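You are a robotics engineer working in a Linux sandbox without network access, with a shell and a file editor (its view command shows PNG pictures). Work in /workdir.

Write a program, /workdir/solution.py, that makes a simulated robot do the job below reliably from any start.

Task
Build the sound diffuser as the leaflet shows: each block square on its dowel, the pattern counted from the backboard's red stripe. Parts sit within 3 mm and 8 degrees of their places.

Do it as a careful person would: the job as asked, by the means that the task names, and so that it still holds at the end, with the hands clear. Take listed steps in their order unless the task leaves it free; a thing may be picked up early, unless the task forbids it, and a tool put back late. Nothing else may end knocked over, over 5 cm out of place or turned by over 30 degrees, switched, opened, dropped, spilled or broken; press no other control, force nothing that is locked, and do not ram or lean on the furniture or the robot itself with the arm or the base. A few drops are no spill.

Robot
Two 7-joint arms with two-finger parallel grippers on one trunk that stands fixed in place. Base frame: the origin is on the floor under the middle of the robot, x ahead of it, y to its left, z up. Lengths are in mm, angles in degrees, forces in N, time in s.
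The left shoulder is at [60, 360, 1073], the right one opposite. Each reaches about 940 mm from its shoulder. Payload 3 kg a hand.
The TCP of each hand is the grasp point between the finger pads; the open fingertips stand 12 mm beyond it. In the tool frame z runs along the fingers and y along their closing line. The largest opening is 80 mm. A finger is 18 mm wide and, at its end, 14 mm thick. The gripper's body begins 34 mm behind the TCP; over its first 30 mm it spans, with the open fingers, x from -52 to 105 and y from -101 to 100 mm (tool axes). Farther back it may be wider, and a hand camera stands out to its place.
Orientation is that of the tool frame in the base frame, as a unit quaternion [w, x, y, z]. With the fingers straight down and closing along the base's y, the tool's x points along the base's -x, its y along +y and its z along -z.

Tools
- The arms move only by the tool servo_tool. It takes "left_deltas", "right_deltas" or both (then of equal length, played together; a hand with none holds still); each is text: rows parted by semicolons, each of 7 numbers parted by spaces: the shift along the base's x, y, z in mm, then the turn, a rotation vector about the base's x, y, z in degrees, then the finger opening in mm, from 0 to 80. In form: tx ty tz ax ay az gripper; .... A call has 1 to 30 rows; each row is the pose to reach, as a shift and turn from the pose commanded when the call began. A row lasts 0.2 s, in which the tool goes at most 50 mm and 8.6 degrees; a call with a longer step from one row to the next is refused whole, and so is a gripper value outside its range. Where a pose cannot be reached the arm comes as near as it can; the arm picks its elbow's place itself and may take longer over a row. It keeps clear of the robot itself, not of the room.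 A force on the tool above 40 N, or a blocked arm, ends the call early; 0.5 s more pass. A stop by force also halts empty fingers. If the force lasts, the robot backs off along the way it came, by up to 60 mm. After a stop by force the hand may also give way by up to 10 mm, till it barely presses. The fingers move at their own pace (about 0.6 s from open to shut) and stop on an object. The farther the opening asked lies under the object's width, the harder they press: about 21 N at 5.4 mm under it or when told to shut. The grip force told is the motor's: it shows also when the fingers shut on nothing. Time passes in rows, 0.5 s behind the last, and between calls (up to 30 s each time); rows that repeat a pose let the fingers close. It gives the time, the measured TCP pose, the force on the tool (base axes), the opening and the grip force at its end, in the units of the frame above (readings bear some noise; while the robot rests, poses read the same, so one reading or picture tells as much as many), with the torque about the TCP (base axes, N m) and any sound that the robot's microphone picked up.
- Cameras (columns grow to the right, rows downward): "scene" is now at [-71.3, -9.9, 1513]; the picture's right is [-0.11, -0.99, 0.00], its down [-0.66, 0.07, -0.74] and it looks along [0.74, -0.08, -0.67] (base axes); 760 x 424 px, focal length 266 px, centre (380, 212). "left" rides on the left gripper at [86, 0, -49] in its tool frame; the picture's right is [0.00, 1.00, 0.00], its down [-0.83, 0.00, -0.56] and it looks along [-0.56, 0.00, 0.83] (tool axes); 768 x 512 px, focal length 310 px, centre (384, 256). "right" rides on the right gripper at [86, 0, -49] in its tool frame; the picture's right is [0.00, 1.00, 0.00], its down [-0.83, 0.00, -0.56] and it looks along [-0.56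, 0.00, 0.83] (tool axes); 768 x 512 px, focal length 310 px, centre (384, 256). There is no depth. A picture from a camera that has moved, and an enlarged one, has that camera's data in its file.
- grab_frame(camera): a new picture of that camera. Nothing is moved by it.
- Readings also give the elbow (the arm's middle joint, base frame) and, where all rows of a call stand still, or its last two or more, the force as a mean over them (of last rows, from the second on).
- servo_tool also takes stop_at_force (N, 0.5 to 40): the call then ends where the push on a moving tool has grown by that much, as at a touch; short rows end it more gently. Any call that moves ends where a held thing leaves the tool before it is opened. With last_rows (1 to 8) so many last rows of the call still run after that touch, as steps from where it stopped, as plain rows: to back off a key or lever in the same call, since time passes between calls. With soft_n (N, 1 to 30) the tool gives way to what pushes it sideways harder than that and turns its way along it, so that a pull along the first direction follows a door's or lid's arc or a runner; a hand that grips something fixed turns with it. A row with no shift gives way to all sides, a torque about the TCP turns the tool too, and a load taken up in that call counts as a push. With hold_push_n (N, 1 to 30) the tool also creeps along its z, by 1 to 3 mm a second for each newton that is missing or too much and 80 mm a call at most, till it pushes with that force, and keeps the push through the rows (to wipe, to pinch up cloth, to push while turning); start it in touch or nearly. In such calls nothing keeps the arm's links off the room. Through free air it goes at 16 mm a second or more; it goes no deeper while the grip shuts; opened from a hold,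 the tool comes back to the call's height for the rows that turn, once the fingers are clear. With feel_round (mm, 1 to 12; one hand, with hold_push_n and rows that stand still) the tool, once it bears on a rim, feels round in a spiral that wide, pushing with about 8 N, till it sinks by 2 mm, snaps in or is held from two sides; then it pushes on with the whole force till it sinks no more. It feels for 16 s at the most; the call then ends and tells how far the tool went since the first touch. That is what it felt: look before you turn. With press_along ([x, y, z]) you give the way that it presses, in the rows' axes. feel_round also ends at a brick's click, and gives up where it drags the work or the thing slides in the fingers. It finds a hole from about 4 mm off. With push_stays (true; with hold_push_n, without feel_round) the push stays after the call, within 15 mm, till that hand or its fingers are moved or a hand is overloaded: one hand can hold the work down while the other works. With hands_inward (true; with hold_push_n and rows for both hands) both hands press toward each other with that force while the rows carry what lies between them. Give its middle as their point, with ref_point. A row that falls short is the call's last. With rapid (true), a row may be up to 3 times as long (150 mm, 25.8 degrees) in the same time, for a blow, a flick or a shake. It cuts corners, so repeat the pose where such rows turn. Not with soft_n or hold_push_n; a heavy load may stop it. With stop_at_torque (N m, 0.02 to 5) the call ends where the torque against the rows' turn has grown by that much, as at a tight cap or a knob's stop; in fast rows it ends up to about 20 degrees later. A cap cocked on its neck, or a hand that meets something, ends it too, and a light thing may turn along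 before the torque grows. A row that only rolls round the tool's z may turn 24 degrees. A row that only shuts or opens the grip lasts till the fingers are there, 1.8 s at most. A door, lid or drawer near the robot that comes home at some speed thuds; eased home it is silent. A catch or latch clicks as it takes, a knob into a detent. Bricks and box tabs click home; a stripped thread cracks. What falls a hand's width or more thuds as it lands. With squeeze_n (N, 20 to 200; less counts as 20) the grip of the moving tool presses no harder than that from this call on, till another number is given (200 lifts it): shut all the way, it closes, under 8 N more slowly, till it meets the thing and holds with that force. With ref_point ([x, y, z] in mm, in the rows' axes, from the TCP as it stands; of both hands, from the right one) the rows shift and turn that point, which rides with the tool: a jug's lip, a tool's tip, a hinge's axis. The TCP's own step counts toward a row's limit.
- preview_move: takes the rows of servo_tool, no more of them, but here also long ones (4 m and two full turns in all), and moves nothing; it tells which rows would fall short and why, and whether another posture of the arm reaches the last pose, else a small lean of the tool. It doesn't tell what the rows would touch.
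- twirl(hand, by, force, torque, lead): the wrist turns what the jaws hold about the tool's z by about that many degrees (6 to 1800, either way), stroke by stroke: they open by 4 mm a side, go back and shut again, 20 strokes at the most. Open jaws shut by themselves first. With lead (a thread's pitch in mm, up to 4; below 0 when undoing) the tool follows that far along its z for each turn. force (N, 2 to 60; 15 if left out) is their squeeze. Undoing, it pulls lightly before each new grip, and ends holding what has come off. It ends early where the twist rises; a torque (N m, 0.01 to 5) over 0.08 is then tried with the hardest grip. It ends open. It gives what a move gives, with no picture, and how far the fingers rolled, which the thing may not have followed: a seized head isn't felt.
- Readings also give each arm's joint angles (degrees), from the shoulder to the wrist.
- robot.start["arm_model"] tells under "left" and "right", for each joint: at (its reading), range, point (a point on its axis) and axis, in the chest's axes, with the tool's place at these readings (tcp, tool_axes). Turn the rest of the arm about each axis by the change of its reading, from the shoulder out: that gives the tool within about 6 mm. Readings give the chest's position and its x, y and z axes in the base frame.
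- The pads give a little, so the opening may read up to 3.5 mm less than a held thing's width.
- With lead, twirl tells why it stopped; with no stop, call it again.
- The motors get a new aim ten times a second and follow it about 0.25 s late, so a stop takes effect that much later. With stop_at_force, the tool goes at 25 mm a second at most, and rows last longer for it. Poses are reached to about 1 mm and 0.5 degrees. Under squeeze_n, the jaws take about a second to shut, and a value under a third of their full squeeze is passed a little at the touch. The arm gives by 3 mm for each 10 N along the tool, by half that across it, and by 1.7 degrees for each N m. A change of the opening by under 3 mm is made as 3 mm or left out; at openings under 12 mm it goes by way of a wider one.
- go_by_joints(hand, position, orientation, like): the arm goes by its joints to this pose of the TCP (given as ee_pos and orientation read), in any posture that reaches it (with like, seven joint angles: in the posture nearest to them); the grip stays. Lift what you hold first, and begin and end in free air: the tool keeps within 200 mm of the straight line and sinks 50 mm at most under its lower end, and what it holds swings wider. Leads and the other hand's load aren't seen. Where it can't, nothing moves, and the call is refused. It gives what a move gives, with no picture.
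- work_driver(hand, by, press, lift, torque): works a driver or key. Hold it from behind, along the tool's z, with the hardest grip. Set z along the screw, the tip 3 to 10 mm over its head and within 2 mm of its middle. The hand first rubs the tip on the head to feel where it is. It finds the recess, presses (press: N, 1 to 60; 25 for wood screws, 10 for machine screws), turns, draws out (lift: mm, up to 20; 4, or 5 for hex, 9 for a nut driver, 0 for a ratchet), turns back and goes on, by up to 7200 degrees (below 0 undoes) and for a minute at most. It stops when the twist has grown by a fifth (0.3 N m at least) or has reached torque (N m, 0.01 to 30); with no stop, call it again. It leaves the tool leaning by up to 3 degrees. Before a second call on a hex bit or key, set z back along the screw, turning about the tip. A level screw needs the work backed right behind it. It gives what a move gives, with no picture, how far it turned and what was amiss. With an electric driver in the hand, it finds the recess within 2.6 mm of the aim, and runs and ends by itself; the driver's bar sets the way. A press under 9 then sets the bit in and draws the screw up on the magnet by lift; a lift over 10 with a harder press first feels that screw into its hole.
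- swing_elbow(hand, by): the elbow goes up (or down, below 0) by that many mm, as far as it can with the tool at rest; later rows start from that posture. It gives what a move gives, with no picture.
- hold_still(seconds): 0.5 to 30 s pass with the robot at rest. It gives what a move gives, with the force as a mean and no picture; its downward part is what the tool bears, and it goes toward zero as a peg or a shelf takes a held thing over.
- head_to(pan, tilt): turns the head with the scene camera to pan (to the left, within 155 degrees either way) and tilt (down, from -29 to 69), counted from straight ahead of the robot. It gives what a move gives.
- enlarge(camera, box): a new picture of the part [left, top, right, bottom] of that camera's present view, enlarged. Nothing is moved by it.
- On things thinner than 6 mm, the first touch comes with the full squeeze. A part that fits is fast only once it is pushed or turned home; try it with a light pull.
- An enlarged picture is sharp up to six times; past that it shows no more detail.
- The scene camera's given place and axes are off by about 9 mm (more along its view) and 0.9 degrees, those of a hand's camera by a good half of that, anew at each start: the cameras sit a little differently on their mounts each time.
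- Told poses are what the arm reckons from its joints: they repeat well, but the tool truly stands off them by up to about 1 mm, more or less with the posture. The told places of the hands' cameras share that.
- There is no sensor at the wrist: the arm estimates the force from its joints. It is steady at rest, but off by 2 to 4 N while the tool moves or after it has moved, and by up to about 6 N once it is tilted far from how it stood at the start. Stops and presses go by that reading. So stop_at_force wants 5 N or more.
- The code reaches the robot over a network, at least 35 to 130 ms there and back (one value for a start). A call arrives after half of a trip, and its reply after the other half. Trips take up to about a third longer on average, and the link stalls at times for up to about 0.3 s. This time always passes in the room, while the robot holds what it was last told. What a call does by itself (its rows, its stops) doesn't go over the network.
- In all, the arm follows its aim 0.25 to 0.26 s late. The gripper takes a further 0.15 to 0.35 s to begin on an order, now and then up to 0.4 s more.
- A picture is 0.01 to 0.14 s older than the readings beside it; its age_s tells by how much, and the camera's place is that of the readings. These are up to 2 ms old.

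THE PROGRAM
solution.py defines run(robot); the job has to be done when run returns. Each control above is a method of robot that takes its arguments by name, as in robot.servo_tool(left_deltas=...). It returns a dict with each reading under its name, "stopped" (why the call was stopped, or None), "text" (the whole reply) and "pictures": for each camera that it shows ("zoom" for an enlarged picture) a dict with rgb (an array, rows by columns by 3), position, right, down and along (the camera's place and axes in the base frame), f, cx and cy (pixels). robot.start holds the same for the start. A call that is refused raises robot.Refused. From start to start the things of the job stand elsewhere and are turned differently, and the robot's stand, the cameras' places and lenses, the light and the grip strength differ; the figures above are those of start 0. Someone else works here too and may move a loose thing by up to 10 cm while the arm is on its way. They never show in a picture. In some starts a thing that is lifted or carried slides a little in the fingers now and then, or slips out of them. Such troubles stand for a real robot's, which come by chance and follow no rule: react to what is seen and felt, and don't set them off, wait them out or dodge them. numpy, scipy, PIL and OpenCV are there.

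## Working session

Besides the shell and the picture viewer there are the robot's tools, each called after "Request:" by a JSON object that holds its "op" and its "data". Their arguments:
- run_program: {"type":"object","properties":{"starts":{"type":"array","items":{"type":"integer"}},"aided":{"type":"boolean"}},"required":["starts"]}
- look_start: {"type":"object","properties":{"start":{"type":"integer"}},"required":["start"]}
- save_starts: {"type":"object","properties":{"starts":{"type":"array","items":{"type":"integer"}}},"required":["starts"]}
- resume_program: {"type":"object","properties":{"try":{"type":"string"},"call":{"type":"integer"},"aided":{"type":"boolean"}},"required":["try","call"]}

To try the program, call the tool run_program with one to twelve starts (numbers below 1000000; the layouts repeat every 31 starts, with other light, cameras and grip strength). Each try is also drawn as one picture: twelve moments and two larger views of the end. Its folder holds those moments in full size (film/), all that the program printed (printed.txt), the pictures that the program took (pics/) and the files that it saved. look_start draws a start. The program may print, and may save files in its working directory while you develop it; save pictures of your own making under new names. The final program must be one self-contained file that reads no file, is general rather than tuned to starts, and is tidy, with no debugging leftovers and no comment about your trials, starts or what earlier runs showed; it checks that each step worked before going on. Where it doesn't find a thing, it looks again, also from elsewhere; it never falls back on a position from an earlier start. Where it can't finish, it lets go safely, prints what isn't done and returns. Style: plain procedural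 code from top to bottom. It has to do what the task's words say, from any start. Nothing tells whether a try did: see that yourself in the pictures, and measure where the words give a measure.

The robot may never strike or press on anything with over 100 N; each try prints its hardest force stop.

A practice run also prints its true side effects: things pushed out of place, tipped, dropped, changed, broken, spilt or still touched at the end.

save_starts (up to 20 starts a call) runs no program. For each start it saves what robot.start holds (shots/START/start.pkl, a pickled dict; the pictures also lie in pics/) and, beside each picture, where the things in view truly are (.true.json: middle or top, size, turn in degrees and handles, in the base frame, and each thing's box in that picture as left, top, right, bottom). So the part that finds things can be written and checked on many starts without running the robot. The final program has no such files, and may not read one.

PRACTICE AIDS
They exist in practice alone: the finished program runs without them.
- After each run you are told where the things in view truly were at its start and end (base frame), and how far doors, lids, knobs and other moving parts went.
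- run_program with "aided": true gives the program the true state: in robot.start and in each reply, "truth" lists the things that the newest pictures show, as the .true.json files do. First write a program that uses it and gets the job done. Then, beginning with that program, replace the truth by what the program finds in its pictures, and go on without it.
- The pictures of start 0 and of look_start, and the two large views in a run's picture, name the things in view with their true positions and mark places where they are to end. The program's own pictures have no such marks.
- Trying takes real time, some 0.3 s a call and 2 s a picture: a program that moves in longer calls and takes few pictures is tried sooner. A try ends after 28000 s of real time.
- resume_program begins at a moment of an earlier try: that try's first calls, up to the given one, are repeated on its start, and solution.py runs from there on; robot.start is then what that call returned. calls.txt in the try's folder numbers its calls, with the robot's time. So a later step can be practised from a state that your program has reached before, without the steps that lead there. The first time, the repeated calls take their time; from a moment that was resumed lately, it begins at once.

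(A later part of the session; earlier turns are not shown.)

View /workdir/pics/sheet0.png

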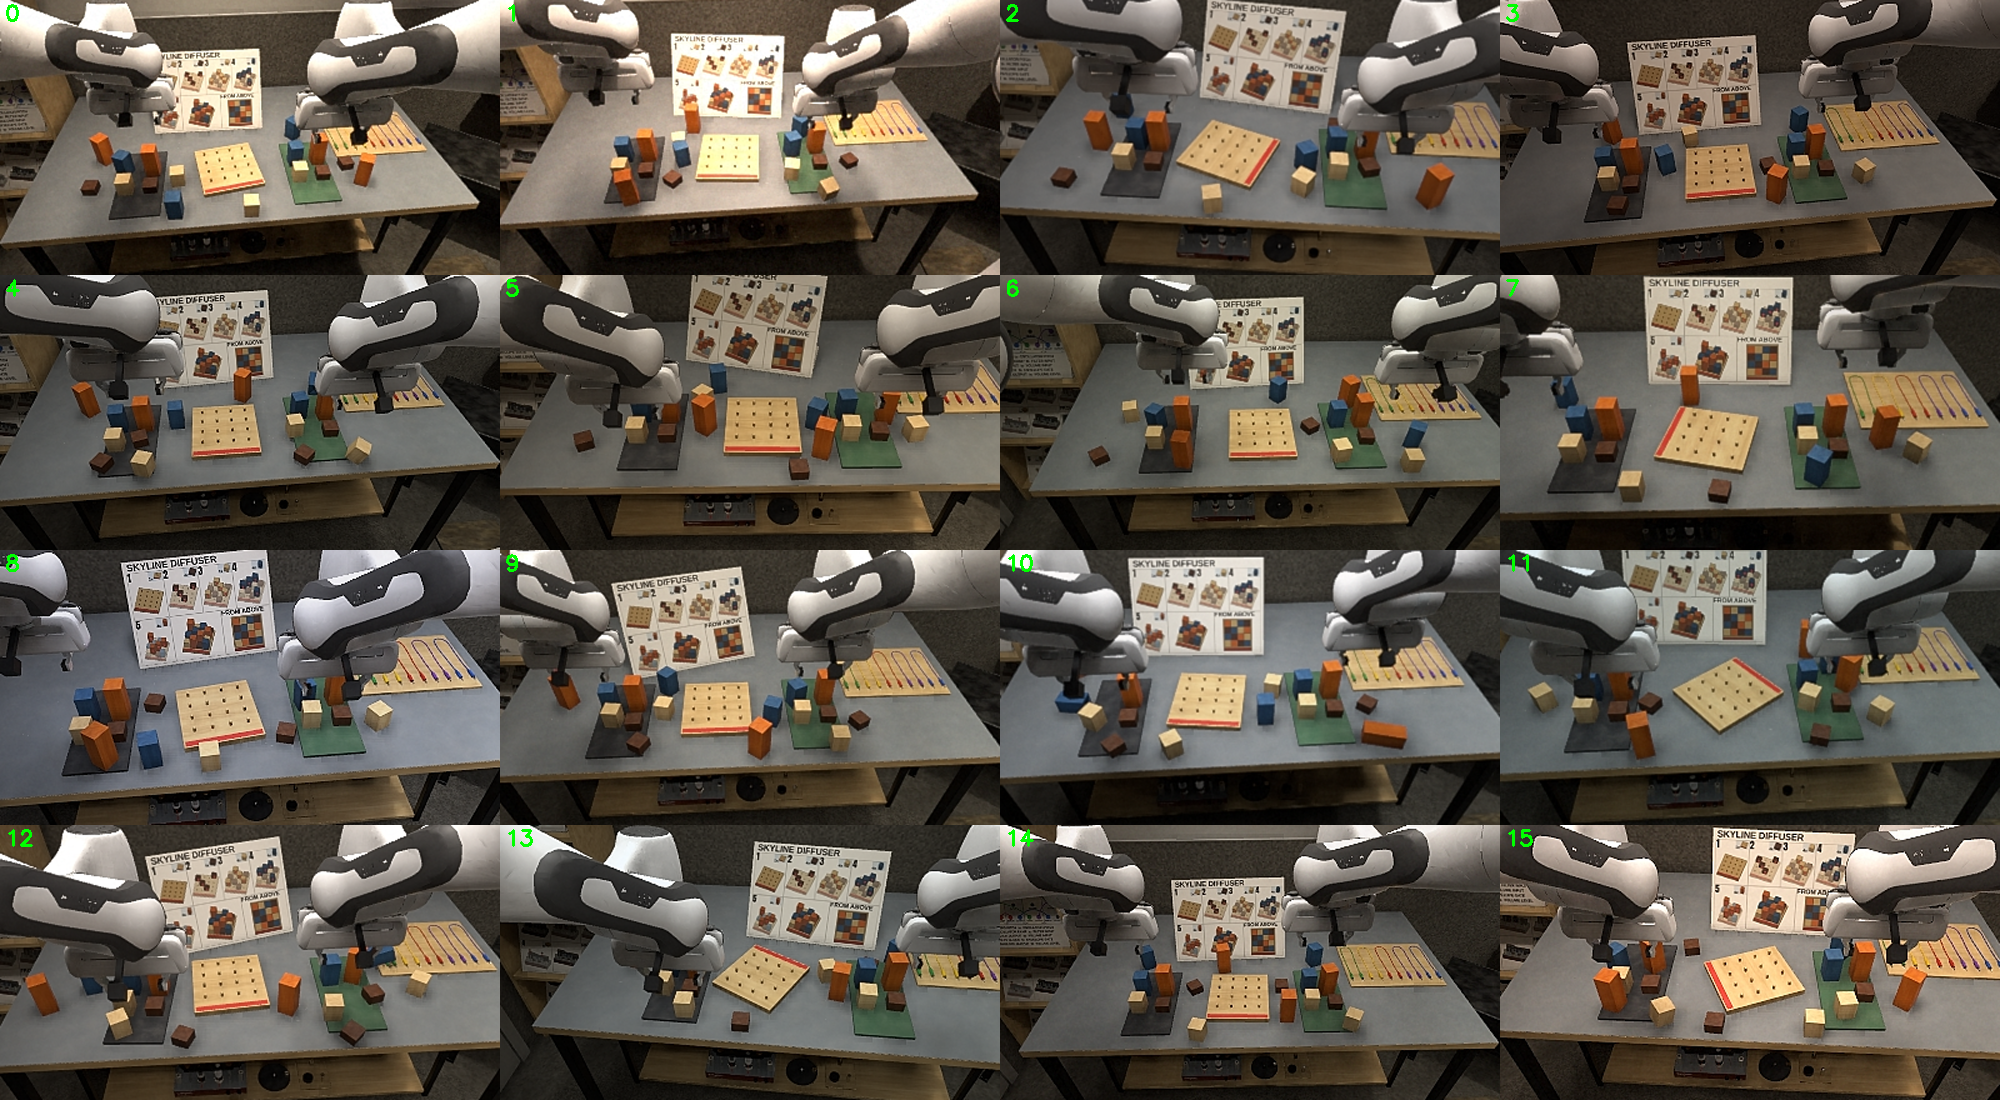

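View /workdir/pics/sheet1.png

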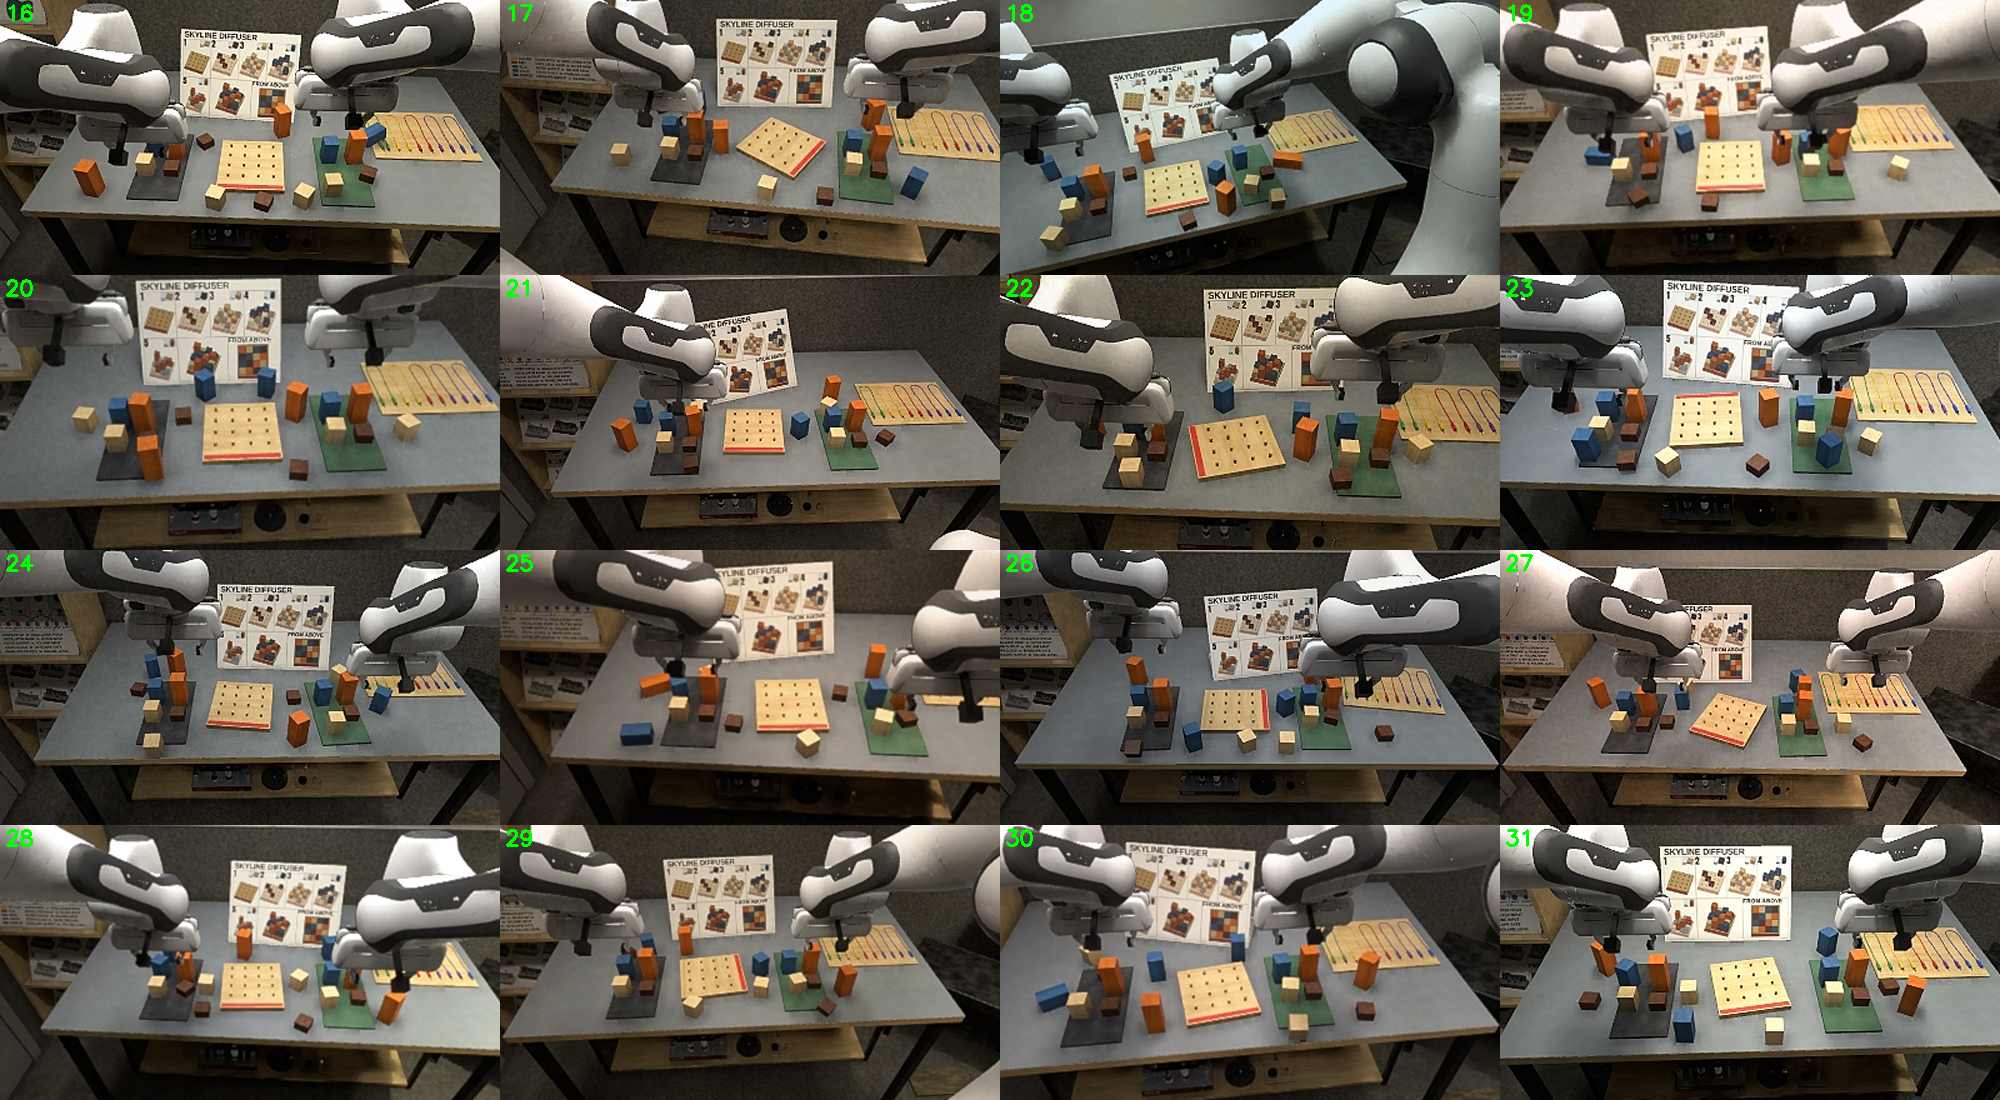

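```bash
cd /workdir; cat > stats2.py <<'E'
import json,pickle,glob,numpy as np
for s in list(range(31)):
    T={}
    for c in ['scene','left','right']:
        for t in json.load(open(f'shots/{s}/pics/000_{c}.true.json'))['things']:
            T[(t['name'],tuple(t['centre']))]=t
    for t in T.values():
        if t['tilt']>0: print(s,{k:v for k,v in t.items() if k!='box'})
E
python3 stats2.py
cat > solution.py <<'E'
import numpy as np
def run(robot):
    r = robot.servo_tool(left_deltas="0 40 20 0 0 0 80;0 80 40 0 0 0 80;0 120 60 0 0 0 80;0 160 80 0 0 0 80", right_deltas="0 -40 20 0 0 0 80;0 -80 40 0 0 0 80;0 -120 60 0 0 0 80;0 -160 80 0 0 0 80")
    print(r['text']); print(list(r['pictures']))
    r = robot.enlarge(camera="scene", box=[285,110,405,200])
    print(r['text']); print({k:(v if k!='rgb' else v.shape) for k,v in r['pictures']['zoom'].items()})
    r = robot.enlarge(camera="scene", box=[300,115,350,155])
    print({k:(v if k!='rgb' else v.shape) for k,v in r['pictures']['zoom'].items()})
    r = robot.enlarge(camera="scene", box=[230,150,520,280])
    print({k:(v if k!='rgb' else v.shape) for k,v in r['pictures']['zoom'].items()})
    r = robot.grab_frame(camera="left")
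    print(r['text']); print(list(r['pictures']))
    r = robot.enlarge(camera="left", box=[0,0,384,256])
    print({k:(v if k!='rgb' else v.shape) for k,v in r['pictures']['zoom'].items()})
    print([a for a in dir(robot) if not a.startswith('_')])
E
```

```text
1 {'name': 'short block', 'centre': [570.0, -283.0, 773.0], 'size': [44.0, 44.0, 55.0], 'yaw': -72.0, 'tilt': 14, 'foot_top_z': [740.0, 807.0]}
4 {'name': 'short block', 'centre': [594.0, -390.0, 774.0], 'size': [44.0, 44.0, 55.0], 'yaw': -29.0, 'tilt': 22, 'foot_top_z': [740.0, 807.0]}
4 {'name': 'medium block', 'centre': [941.0, -348.0, 762.0], 'size': [44.0, 44.0, 80.0], 'yaw': -15.0, 'tilt': 90, 'foot_top_z': [740.0, 784.0]}
10 {'name': 'medium block', 'centre': [779.0, 436.0, 762.0], 'size': [44.0, 44.0, 80.0], 'yaw': 81.0, 'tilt': 90, 'foot_top_z': [740.0, 784.0]}
12 {'name': 'low block', 'centre': [574.0, -278.0, 761.0], 'size': [44.0, 44.0, 30.0], 'yaw': -136.0, 'tilt': 11, 'foot_top_z': [740.0, 781.0]}
12 {'name': 'medium block', 'centre': [860.0, -426.0, 775.0], 'size': [44.0, 44.0, 80.0], 'yaw': 89.0, 'tilt': 69, 'foot_top_z': [740.0, 810.0]}
15 {'name': 'short block', 'centre': [596.0, 227.0, 774.0], 'size': [44.0, 44.0, 55.0], 'yaw': 129.0, 'tilt': 14, 'foot_top_z': [740.0, 808.0]}
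16 {'name': 'medium block', 'centre': [885.0, -371.0, 772.0], 'size': [44.0, 44.0, 80.0], 'yaw': -90.0, 'tilt': 79, 'foot_top_z': [740.0, 804.0]}
18 {'name': 'short block', 'centre': [568.0, -278.0, 772.0], 'size': [44.0, 44.0, 55.0], 'yaw': -97.0, 'tilt': 14, 'foot_top_z': [740.0, 804.0]}
18 {'name': 'tall block', 'centre': [749.0, -385.0, 762.0], 'size': [44.0, 44.0, 105.0], 'yaw': 153.0, 'tilt': 90, 'foot_top_z': [740.0, 784.0]}
19 {'name': 'medium block', 'centre': [792.0, 438.0, 762.0], 'size': [44.0, 44.0, 80.0], 'yaw': -5.0, 'tilt': 90, 'foot_top_z': [740.0, 784.0]}
24 {'name': 'short block', 'centre': [567.0, 270.0, 772.0], 'size': [44.0, 44.0, 55.0], 'yaw': -88.0, 'tilt': 12, 'foot_top_z': [740.0, 803.0]}
25 {'name': 'medium block', 'centre': [614.0, 349.0, 762.0], 'size': [44.0, 44.0, 80.0], 'yaw': -173.0, 'tilt': 90, 'foot_top_z': [740.0, 784.0]}
25 {'name': 'medium block', 'centre': [904.0, -493.0, 775.0], 'size': [44.0, 44.0, 80.0], 'yaw': -167.0, 'tilt': 90, 'foot_top_z': [752.0, 797.0]}
25 {'name': 'tall block', 'centre': [829.0, 343.0, 762.0], 'size': [44.0, 44.0, 105.0], 'yaw': -60.0, 'tilt': 90, 'foot_top_z': [740.0, 784.0]}
26 {'name': 'low block', 'centre': [580.0, 327.0, 762.0], 'size': [44.0, 44.0, 30.0], 'yaw': 180.0, 'tilt': 20, 'foot_top_z': [740.0, 784.0]}
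29 {'name': 'low block', 'centre': [897.0, 369.0, 763.0], 'size': [44.0, 44.0, 30.0], 'yaw': 37.0, 'tilt': 17, 'foot_top_z': [740.0, 787.0]}
29 {'name': 'low block', 'centre': [587.0, -305.0, 763.0], 'size': [44.0, 44.0, 30.0], 'yaw': 132.0, 'tilt': 16, 'foot_top_z': [740.0, 786.0]}
30 {'name': 'short block', 'centre': [568.0, -210.0, 772.0], 'size': [44.0, 44.0, 55.0], 'yaw': -7.0, 'tilt': 14, 'foot_top_z': [740.0, 804.0]}
30 {'name': 'medium block', 'centre': [760.0, 432.0, 762.0], 'size': [44.0, 44.0, 80.0], 'yaw': -65.0, 'tilt': 90, 'foot_top_z': [740.0, 784.0]}
```

Request:
{"op": "run_program", "data": {"starts": [0]}}

```text
start 0: the program ran to its end; ended at 2 s after 6 calls; force stops 0; side effects: none; picture: runs/004_start0/film.png
truly, at the start (base frame, mm): dowel backboard middle [777.0, -29.0, 756.0], turned -81.0 degrees; low block middle [723.0, 413.0, 755.0], turned -5.0 degrees; low block middle [704.0, 221.0, 764.0], turned -90.0 degrees; low block middle [753.0, -436.0, 755.0], turned 6.0 degrees; low block middle [704.0, -339.0, 764.0], turned -94.0 degrees; short block middle [735.0, 137.0, 767.0], turned -177.0 degrees; short block middle [704.0, 299.0, 776.0], turned -91.0 degrees; short block middle [582.0, -89.0, 767.0], turned 87.0 degrees; short block middle [704.0, -261.0, 776.0], turned -93.0 degrees; medium block middle [791.0, 314.0, 789.0], turned 63.0 degrees; medium block middle [597.0, 137.0, 780.0], turned 86.0 degrees; medium block middle [782.0, -261.0, 789.0], turned -86.0 degrees; medium block middle [943.0, -288.0, 780.0], turned 36.0 degrees; tall block middle [782.0, 221.0, 801.0], turned -91.0 degrees; tall block middle [869.0, 395.0, 792.0], turned 49.0 degrees; tall block middle [782.0, -339.0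, 801.0], turned -85.0 degrees
truly, at the end (base frame, mm): dowel backboard middle [777.0, -29.0, 756.0], turned -81.0 degrees; low block middle [723.0, 413.0, 755.0], turned -5.0 degrees; low block middle [704.0, 221.0, 764.0], turned -90.0 degrees; low block middle [753.0, -436.0, 755.0], turned 6.0 degrees; low block middle [704.0, -339.0, 764.0], turned -94.0 degrees; short block middle [735.0, 137.0, 767.0], turned -177.0 degrees; short block middle [704.0, 299.0, 776.0], turned -91.0 degrees; short block middle [582.0, -89.0, 767.0], turned 87.0 degrees; short block middle [704.0, -261.0, 776.0], turned -93.0 degrees; medium block middle [791.0, 314.0, 789.0], turned 63.0 degrees; medium block middle [597.0, 137.0, 780.0], turned 86.0 degrees; medium block middle [782.0, -261.0, 789.0], turned -86.0 degrees; medium block middle [943.0, -288.0, 780.0], turned 36.0 degrees; tall block middle [782.0, 221.0, 801.0], turned -91.0 degrees; tall block middle [869.0, 395.0, 792.0], turned 49.0 degrees; tall block middle [782.0, -339.0, 801.0], turned -85.0 degrees
clock: 1.5
left_ee_pos: [654.9, 352.4, 1119.3]
left_orientation: [0.0, 0.0, 1.0, -0.001]
left_force: [1.3, -0.8, -1.6]
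left_torque: [0.16, -0.07, -0.15]
left_finger_gap: 80.0
left_finger_force: 0.1
left_joint angles: [1.1, 6.5, -0.4, 103.2, 0.1, 70.3, 0.6]
left_elbow: [177.9, 358.0, 1378.0]
right_ee_pos: [498.9, -433.2, 1150.3]
right_orientation: [0.0, 0.001, 1.0, 0.001]
right_force: [0.1, -0.1, 0.7]
right_torque: [0.14, 0.02, 0.01]
right_finger_gap: 80.0
right_finger_force: 0.1
right_joint angles: [-1.5, -20.7, -7.0, 128.5, -2.5, 72.1, -7.2]
right_elbow: [25.0, -369.0, 1398.1]
left joints allow a turn about the tool's z of: [210.0, -120.0]
right joints allow a turn about the tool's z of: [130.0, -250.0]
chest position: [-0.1, -0.0, 1073.1]
chest axes: [[1.0, 0.0, 0.0001], [0.0, 1.0, 0.0], [-0.0001, 0.0, 1.0]]
head pan, tilt: [-6.1, 41.9]
[]
4.71 times; it has an f, cx and cy of its own
{'position': array([ -71.4,   -9.9, 1513. ]), 'right': array([-0.1059, -0.9944,  0.    ]), 'down': array([-0.6635,  0.0707, -0.7448]), 'along': array([ 0.7406, -0.0788, -0.6673]), 'f': 1253.4, 'cx': 544.9, 'cy': 480.5, 'age_s': 0.027, 'rgb': (424, 760, 3)}
{'position': array([ -71.3,   -9.9, 1513. ]), 'right': array([-0.1059, -0.9944,  0.    ]), 'down': array([-0.6636,  0.0707, -0.7448]), 'along': array([ 0.7406, -0.0788, -0.6673]), 'f': 2820.2, 'cx': 963.0, 'cy': 1028.2, 'age_s': 0.054, 'rgb': (424, 760, 3)}
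{'position': array([ -71.3,   -9.9, 1513. ]), 'right': array([-0.1059, -0.9944,  0.    ]), 'down': array([-0.6636,  0.0707, -0.7448]), 'along': array([ 0.7406, -0.0789, -0.6673]), 'f': 697.3, 'cx': 393.1, 'cy': 204.1, 'age_s': 0.047, 'rgb': (424, 760, 3)}
taken
['left']
{'position': array([ 569.1,  352.3, 1168.5]), 'right': array([ 2.e-04,  1.e+00, -3.e-04]), 'down': array([0.8274, 0.    , 0.5615]), 'along': array([ 5.615e-01, -4.000e-04, -8.274e-01]), 'f': 619.7, 'cx': 768.0, 'cy': 512.0, 'age_s': 0.057, 'rgb': (512, 768, 3)}
['Refused', 'start']
```

```bash
cd /workdir; find runs/004_start0 -type f | head -50; cat runs/004_start0/calls.txt
```

```text
runs/004_start0/film/01_0s.png
runs/004_start0/film/03_0s.png
runs/004_start0/film/07_2s.png
runs/004_start0/film/06_2s.png
runs/004_start0/film/09_2s.png
runs/004_start0/film/02_0s.png
runs/004_start0/film/00_0s.png
runs/004_start0/film/04_0s.png
runs/004_start0/film/05_0s.png
runs/004_start0/film/10_2s.png
runs/004_start0/film/11_2s.png
runs/004_start0/film/08_2s.png
runs/004_start0/calls.txt
runs/004_start0/solution.py
runs/004_start0/printed.txt
runs/004_start0/pics/004_zoom.png
runs/004_start0/pics/000_scene.png
runs/004_start0/pics/003_zoom.json
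runs/004_start0/pics/000_left.json
runs/004_start0/pics/000_left.png
runs/004_start0/pics/002_zoom.json
runs/004_start0/pics/000_scene.json
runs/004_start0/pics/000_right.png
runs/004_start0/pics/006_zoom.json
runs/004_start0/pics/006_zoom.png
runs/004_start0/pics/004_zoom.json
runs/004_start0/pics/005_left.json
runs/004_start0/pics/005_left.png
runs/004_start0/pics/003_zoom.png
runs/004_start0/pics/002_zoom.png
runs/004_start0/pics/000_right.json
runs/004_start0/film.png
1 1.5 s servo_tool
2 1.6 s enlarge
3 1.6 s enlarge
4 1.7 s enlarge
5 1.8 s grab_frame
6 1.8 s enlarge
```

View /workdir/runs/004_start0/film.png

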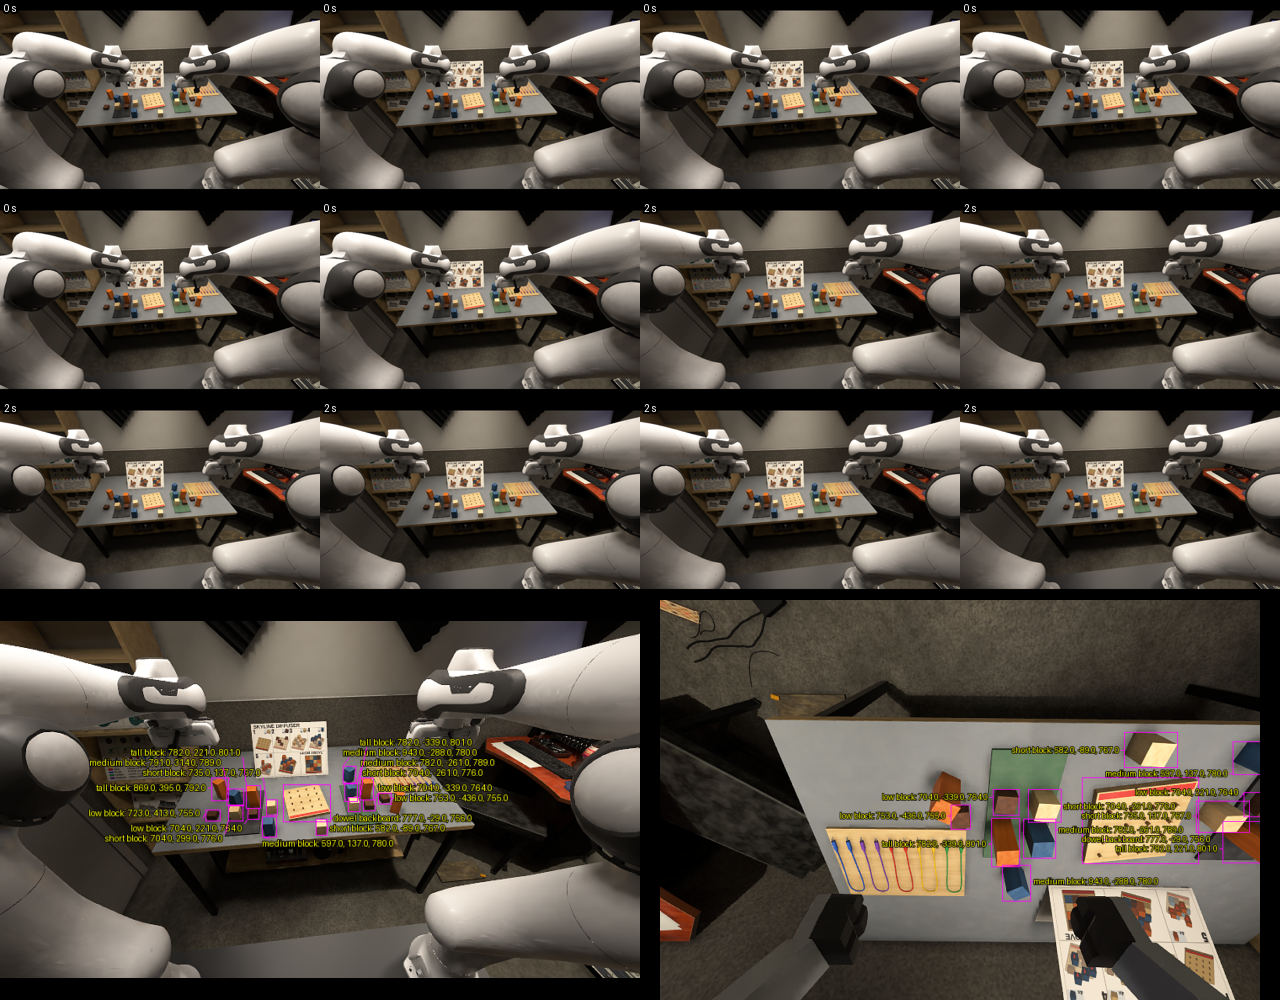

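View /workdir/runs/004_start0/pics/002_zoom.png

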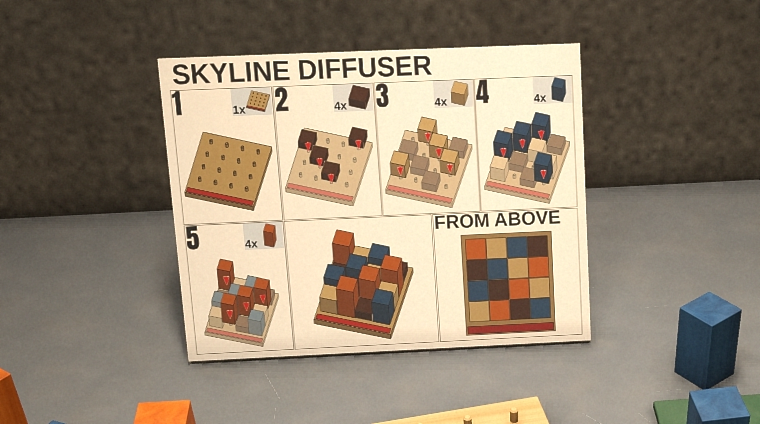

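View /workdir/runs/004_start0/pics/004_zoom.png

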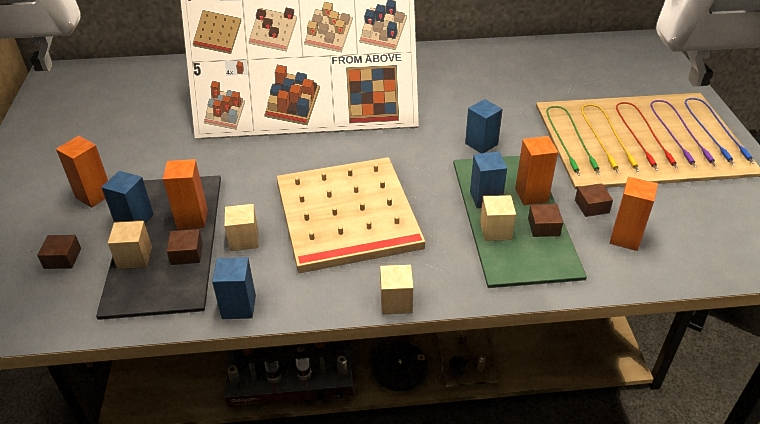

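View /workdir/runs/004_start0/pics/003_zoom.png

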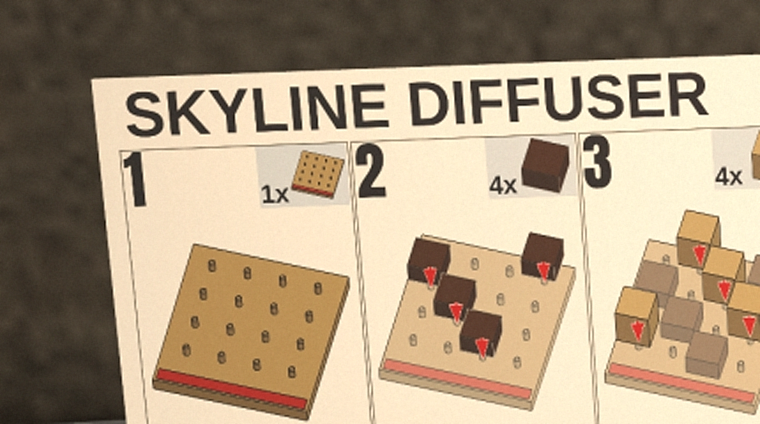

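```bash
cd /workdir; cat > reach.py <<'E'
import json,pickle,glob,numpy as np
def things(s):
    T={}
    for c in ['scene','left','right']:
        for t in json.load(open(f'shots/{s}/pics/000_{c}.true.json'))['things']:
            T[(t['name'],tuple(t['centre']))]=t
    return list(T.values())
def need(P,yaw):
    best=[]
    for th in range(0,75,1):
        m=1e9
        for S in ([60,360,1073],[60,-360,1073]):
            for k in range(4):
                a=np.radians(yaw+90*k); t=np.radians(th)
                z=np.array([np.cos(a)*np.sin(t),np.sin(a)*np.sin(t),-np.cos(t)])
                v=P-207*z-np.array(S)
                al=v@z; pe=np.linalg.norm(v-al*z)
                m=min(m,np.hypot(al,pe-88))
        best.append(m)
    best=np.array(best)
    ok=np.where(best<710)[0]
    return ok[0] if len(ok) else -int(best.min())
for s in range(31):
    T=things(s); out=[]
    for t in T:
        if 'block' in t['name']:
            P=np.array([t['centre'][0],t['centre'][1],t['foot_top_z'][1]-10])
            n=need(P,t['yaw'])
            if n>15 or n<0: out.append((t['name'][:3],int(P[0]),int(P[1]),int(n)))
        else:
            a=np.radians(t['yaw']); ex=np.array([np.cos(a),np.sin(a),0]); ey=np.array([-np.sin(a),np.cos(a),0])
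            d=[need(np.array([t['centre'][0],t['centre'][1],780])+ex*(i-1.5)*46+ey*((j-1.5)*46+10),t['yaw']) for i in range(4) for j in range(4)]
    print(s,'dowel max',max(d),out)
E
python3 reach.py
```

```text
0 dowel max 32 [('med', 943, -288, 46)]
1 dowel max 22 []
2 dowel max 10 [('low', 886, -171, 21), ('med', 934, 469, 33)]
3 dowel max 18 [('sho', 903, 65, -717), ('med', 935, -308, 33), ('tal', 948, 322, 48)]
4 dowel max 18 [('med', 941, -348, 41)]
5 dowel max 19 [('med', 922, 96, -715)]
6 dowel max 19 [('med', 931, -139, -712)]
7 dowel max 16 [('med', 927, 479, 30), ('tal', 934, 135, 50)]
8 dowel max 28 [('med', 942, -212, 45)]
9 dowel max 25 []
10 dowel max 29 [('med', 950, 303, 46), ('tal', 937, 466, 36)]
11 dowel max 38 [('tal', 950, -241, 44)]
12 dowel max 52 []
13 dowel max 21 [('med', 936, 316, 47)]
14 dowel max 22 [('med', 943, 368, 42), ('med', 946, -259, 43), ('tal', 913, 82, 54)]
15 dowel max 24 [('low', 875, 197, 16), ('med', 951, 325, 53)]
16 dowel max 18 [('med', 934, 468, 35)]
17 dowel max 43 [('low', 943, 450, -718), ('med', 949, 312, 39)]
18 dowel max 18 [('med', 932, 448, 31), ('tal', 933, 114, -713)]
19 dowel max 18 [('tal', 910, 88, 38)]
20 dowel max 18 [('med', 912, 79, -713), ('med', 917, -101, -718)]
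21 dowel max 32 []
22 dowel max 25 [('low', 944, 361, -721), ('med', 923, 121, 65)]
23 dowel max 14 []
24 dowel max 23 [('med', 944, 344, 37), ('tal', 935, 254, 38)]
25 dowel max 27 [('med', 904, -493, 23)]
26 dowel max 20 [('tal', 918, 391, 22)]
27 dowel max 12 [('sho', 913, 263, 24), ('med', 945, -169, -717)]
28 dowel max 23 [('med', 944, -226, 43), ('tal', 929, 85, -717)]
29 dowel max 29 [('low', 897, 369, 19), ('med', 922, 298, 26), ('tal', 922, 156, 34)]
30 dowel max 15 [('sho', 945, 363, -720), ('med', 907, -90, 42)]
```

```bash
cd /workdir; cat > base.py <<'E'
import numpy as np, cv2
from scipy.spatial.transform import Rotation as Rot
ST={}
def pose(h):
    q=ST[h+'_orientation']; return np.array(ST[h+'_ee_pos'],float), Rot.from_quat([q[1],q[2],q[3],q[0]]).as_matrix()
def toolR(yaw,tilt):
    # yaw: heading of the tool's x; tilt: fingers lean toward that heading
    a,t=np.radians([yaw,tilt]); e=np.array([np.cos(a),np.sin(a),0]); up=np.array([0,0,1.])
    z=e*np.sin(t)-up*np.cos(t); x=e*np.cos(t)+up*np.sin(t)
    return np.column_stack([x,np.cross(z,x),z])
def quat(R):
    q=Rot.from_matrix(R).as_quat(); return [float(q[3]),float(q[0]),float(q[1]),float(q[2])]
def rows(h,p,R,g,step=40,ang=8,hold=0):
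    p0,R0=pose(h); d=np.array(p)-p0; w=Rot.from_matrix(R@R0.T).as_rotvec(degrees=True)
    n=int(max(1,np.ceil(np.linalg.norm(d)/step),np.ceil(np.linalg.norm(w)/ang)))
    return ['%.2f %.2f %.2f %.3f %.3f %.3f %.1f'%(*(d*min(i,n)/n),*(w*min(i,n)/n),g) for i in range(1,n+1+hold)]
def move(robot,h,p,R,g=80,step=40,ang=8,hold=0,**kw):
    while True:
        r=rows(h,p,R,g,step,ang,hold)
        out=robot.servo_tool(**{h+'_deltas':';'.join(r[:30])},**kw); ST.update(out)
        if len(r)<=30 or out['stopped']: return out
def goj(robot,h,p,R,**kw):
    out=robot.go_by_joints(hand=h,position=[float(v) for v in p],orientation=quat(R),**kw); ST.update(out); return out
def proj(c,P):
    d=np.asarray(P,float)-c['position']; z=d@c['along']
    return np.stack([c['cx']+c['f']*(d@c['right'])/z,c['cy']+c['f']*(d@c['down'])/z],-1)
def zoom_at(robot,cam,c,P,rad):
    u=proj(c,P); r=c['f']*rad/((np.array(P)-c['position'])@c['along']); H,W=c['rgb'].shape[:2]
    box=[max(0,u[0]-r*W/H),max(0,u[1]-r),min(W,u[0]+r*W/H),min(H,u[1]+r)]
    return robot.enlarge(camera=cam,box=[int(round(v)) for v in box])['pictures']['zoom']
E
cat base.py > solution.py; cat >> solution.py <<'E'
import pickle
def run(robot):
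    ST.update(robot.start); log=[]
    move(robot,'left',[550,450,1150],toolR(180,0))
    for P,R in [([860,-100,790],toolR(180,0)),([820,-100,790],toolR(180,0)),([944,-361,765],toolR(0,60)),([930,-361,765],toolR(0,60)),([900,-361,765],toolR(0,45))]:
        p0,R0=pose('right'); d=np.array(P)-p0; w=Rot.from_matrix(R@R0.T).as_rotvec(degrees=True)
        print(P, robot.preview_move(right_deltas='%.1f %.1f %.1f %.2f %.2f %.2f 80'%(*d,*w))['text'])
    c=robot.grab_frame(camera='scene')['pictures']['scene']
    P=np.array([520,-60,1020.])
    al=P+np.array([0,0,60])-c['position']; 
    for yaw,tilt in [(180,0),(-90,0),(0,0),(90,0)]:
        R=toolR(yaw,tilt)
        try: out=goj(robot,'right',P,R)
        except robot.Refused as e: print('ref',e); continue
        print(yaw,out['right_joint angles'],out['right_ee_pos'],out['clock'],out['stopped'])
        z=zoom_at(robot,'scene',c,P+[0,0,90],170)
        log.append((dict(out),z))
    # side views from the other hand's camera
    Rl=toolR(180,0)
    zt=np.array([0,-np.sin(np.radians(56)),-np.cos(np.radians(56))]); xt=np.array([0,np.cos(np.radians(56)),-np.sin(np.radians(56))])
    Rl=np.column_stack([xt,np.cross(zt,xt),zt])
    out=goj(robot,'left',[520,380,1130],Rl); print(out['left_joint angles'])
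    for yaw in [90,0,-90,180]:
        out=goj(robot,'right',P,toolR(yaw,0))
        cl=robot.grab_frame(camera='left')['pictures']['left']
        z=zoom_at(robot,'left',cl,P+[0,0,90],150)
        log.append((dict(out),z))
    pickle.dump(log,open('log.pkl','wb'))
E
```

```text
(no output)
```

Request:
{"op": "run_program", "data": {"starts": [0]}}

```text
start 0: the program ran to its end; ended at 31 s after 28 calls; force stops 0; side effects: none; picture: runs/005_start0/film.png
truly, at the start (base frame, mm): dowel backboard middle [777.0, -29.0, 756.0], turned -81.0 degrees; low block middle [723.0, 413.0, 755.0], turned -5.0 degrees; low block middle [704.0, 221.0, 764.0], turned -90.0 degrees; low block middle [753.0, -436.0, 755.0], turned 6.0 degrees; low block middle [704.0, -339.0, 764.0], turned -94.0 degrees; short block middle [735.0, 137.0, 767.0], turned -177.0 degrees; short block middle [704.0, 299.0, 776.0], turned -91.0 degrees; short block middle [582.0, -89.0, 767.0], turned 87.0 degrees; short block middle [704.0, -261.0, 776.0], turned -93.0 degrees; medium block middle [791.0, 314.0, 789.0], turned 63.0 degrees; medium block middle [597.0, 137.0, 780.0], turned 86.0 degrees; medium block middle [782.0, -261.0, 789.0], turned -86.0 degrees; medium block middle [943.0, -288.0, 780.0], turned 36.0 degrees; tall block middle [782.0, 221.0, 801.0], turned -91.0 degrees; tall block middle [869.0, 395.0, 792.0], turned 49.0 degrees; tall block middle [782.0, -339.0, 801.0], turned -85.0 degrees
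truly, at the end (base frame, mm): dowel backboard middle [777.0, -29.0, 756.0], turned -81.0 degrees; low block middle [723.0, 413.0, 755.0], turned -5.0 degrees; low block middle [704.0, 221.0, 764.0], turned -90.0 degrees; low block middle [753.0, -436.0, 755.0], turned 6.0 degrees; low block middle [704.0, -339.0, 764.0], turned -94.0 degrees; short block middle [735.0, 137.0, 767.0], turned -177.0 degrees; short block middle [704.0, 299.0, 776.0], turned -91.0 degrees; short block middle [582.0, -89.0, 767.0], turned 87.0 degrees; short block middle [704.0, -261.0, 776.0], turned -93.0 degrees; medium block middle [791.0, 314.0, 789.0], turned 63.0 degrees; medium block middle [597.0, 137.0, 780.0], turned 86.0 degrees; medium block middle [782.0, -261.0, 789.0], turned -86.0 degrees; medium block middle [943.0, -288.0, 780.0], turned 36.0 degrees; tall block middle [782.0, 221.0, 801.0], turned -91.0 degrees; tall block middle [869.0, 395.0, 792.0], turned 49.0 degrees; tall block middle [782.0, -339.0, 801.0], turned -85.0 degrees
[860, -100, 790] right hand would fall short: row 1 (row 1: the arm is stretched; short by 43.0 mm and 0.0 degrees; no clear posture reaches the last pose from here)
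[820, -100, 790] every row is in reach
[944, -361, 765] right hand would fall short: row 1 (row 1: joint 7 at its end (1 is at the shoulder); short by 7.0 mm and 2.0 degrees; another posture of the arm reaches the last pose)
[930, -361, 765] every row is in reach
[900, -361, 765] right hand would fall short: row 1 (row 1: joint 7 at its end (1 is at the shoulder); short by 5.0 mm and 2.0 degrees; another posture of the arm reaches the last pose)
180 [24.9, 3.4, 8.3, 122.2, -0.7, 54.5, 33.7] [519.8, -60.1, 1019.7] 4.0 None
-90 [22.0, 3.4, 11.3, 122.2, -1.0, 54.6, -56.1] [519.7, -60.2, 1020.4] 6.9 None
0 [19.1, 3.5, 14.2, 122.3, -1.2, 54.3, -146.2] [520.0, -59.9, 1020.2] 9.8 None
90 [-69.0, -57.6, 84.1, 117.4, 58.5, 80.5, 84.5] [520.4, -60.2, 1019.7] 16.1 None
[69.5, -56.2, -74.8, 129.3, 2.6, 67.8, -87.6]
```

```bash
cd /workdir; ls runs/005_start0; cat > ov.py <<'E'
import pickle,cv2,numpy as np,itertools
import base
from base import *
log=pickle.load(open('runs/005_start0/log.pkl','rb'))
ims=[]
for out,z in log:
    ST.update(out); p,R=pose('right'); im=z['rgb'][...,::-1].copy()
    # grid in tool plane facing the camera
    v=R.T@(p-z['position']); ax=1 if abs(v[0])>abs(v[1]) else 0
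    for a in range(-100,151,50):
        A=np.zeros((2,3)); A[:,ax]=a; A[:,2]=[12,-250]; u=proj(z,p+A@R.T); cv2.line(im,tuple(u[0].astype(int)),tuple(u[1].astype(int)),(0,255,0) if a else (0,0,255),1)
        cv2.putText(im,'xy'[ax]+str(a),tuple(u[0].astype(int)+[-15,12]),0,0.4,(0,255,255))
    for b in [0,-34,-64,-100,-150,-207]:
        A=np.zeros((2,3)); A[:,ax]=[-100,150]; A[:,2]=b; u=proj(z,p+A@R.T); cv2.line(im,tuple(u[0].astype(int)),tuple(u[1].astype(int)),(0,255,0),1)
    ims.append(im)
cv2.imwrite('pics/g0.png',np.vstack([np.hstack([i[:,130:630] for i in ims[0:2]]),np.hstack([i[:,130:630] for i in ims[2:4]])]))
cv2.imwrite('pics/g1.png',np.vstack([np.hstack(ims[4:6]),np.hstack(ims[6:8])]))
E
python3 ov.py
```

```text
calls.txt
film
film.png
log.pkl
pics
printed.txt
solution.py
```

View /workdir/pics/g1.png

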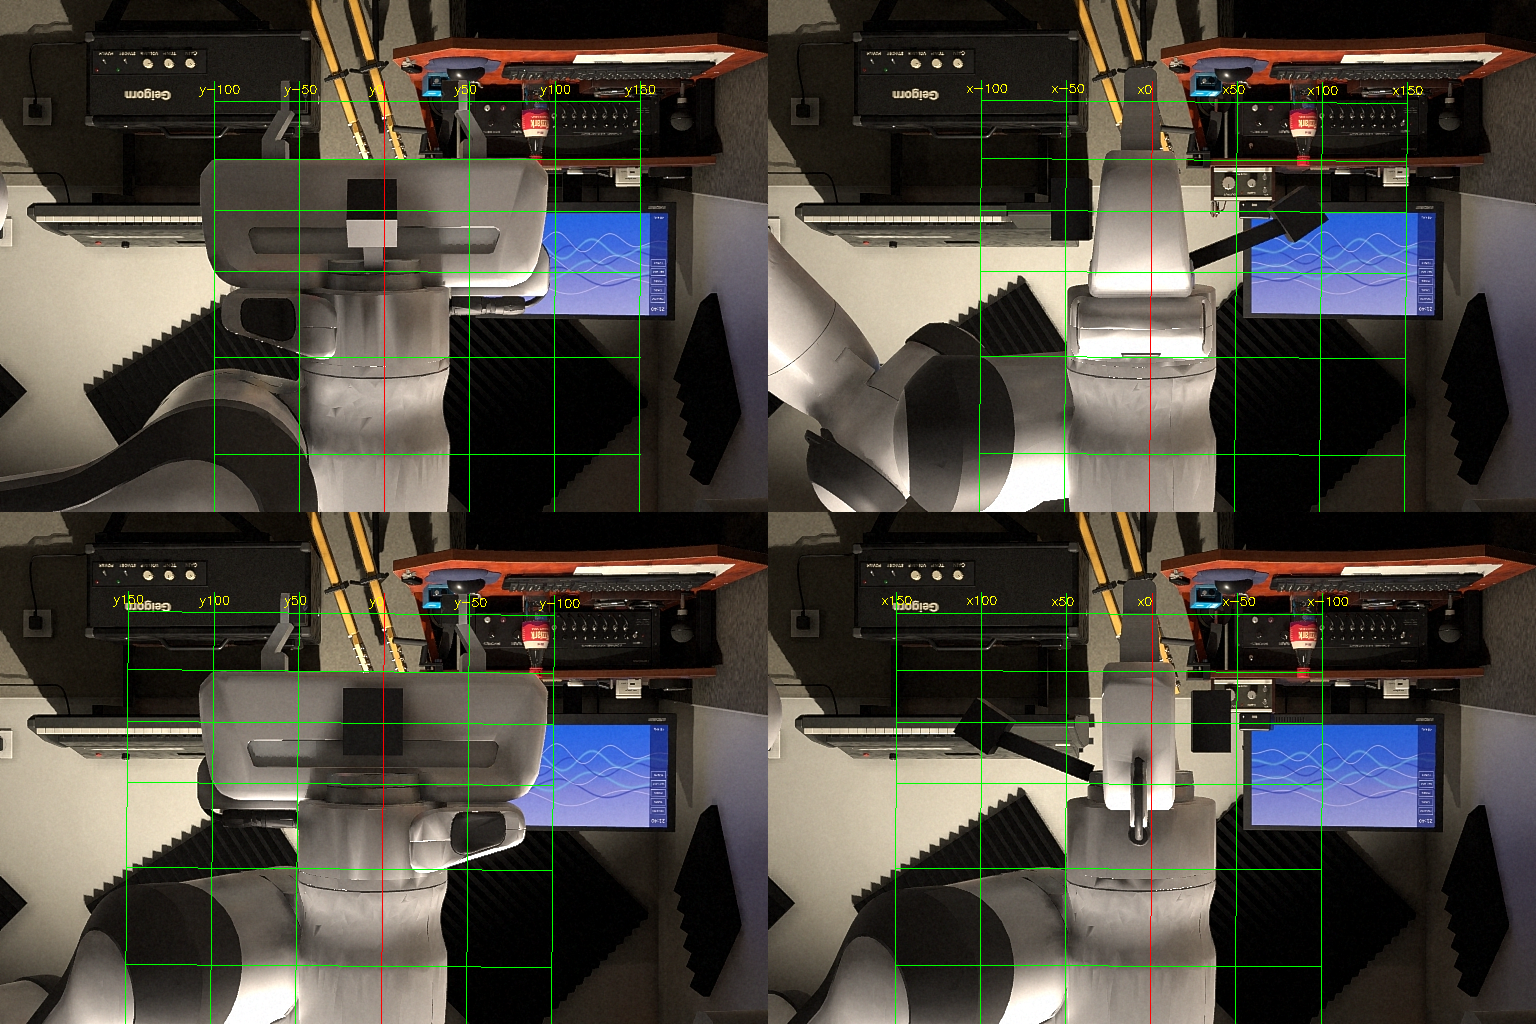

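```bash
cd /workdir; cat base.py > solution.py; cat >> solution.py <<'E'
import pickle
def run(robot):
    ST.update(robot.start); log=[]
    move(robot,'right',[500,-480,1150],toolR(180,0))
    c=robot.grab_frame(camera='scene')['pictures']['scene']
    B=np.array([769,-66,758.])
    def shot(h,P=None,rad=100):
        cl=robot.grab_frame(camera=h)['pictures'][h]
        log.append((dict(ST),h,cl))
        if P is not None:
            z=zoom_at(robot,h,cl,P,rad); log.append((dict(ST),h,z))
    move(robot,'left',[560,349,1000],toolR(180,0))
    move(robot,'left',[600,300,920],toolR(180,0)); shot('left',[614,349,762],60)
    move(robot,'left',[700,430,950],toolR(180,0)); shot('left',[829,343,762],70)
    move(robot,'left',[550,450,1150],toolR(180,0))
    for P,yaw,tilt in [([700,-66,950],180,0),([720,-66,880],180,0),([760,-100,930],-90,0),([800,-66,900],0,34),([780,-66,830],0,34)]:
        out=move(robot,'right',P,toolR(yaw,tilt)); print(out['right_joint angles'],out['right_ee_pos'],out['stopped'])
        shot('right',B,120)
    move(robot,'right',[600,-400,1100],toolR(0,34))
    log.append((dict(ST),'scene',zoom_at(robot,'scene',c,B,130)))
    log.append((dict(ST),'scene',zoom_at(robot,'scene',c,[700,350,762],130)))
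    pickle.dump(log,open('log.pkl','wb'))
E
```

```text
(no output)
```

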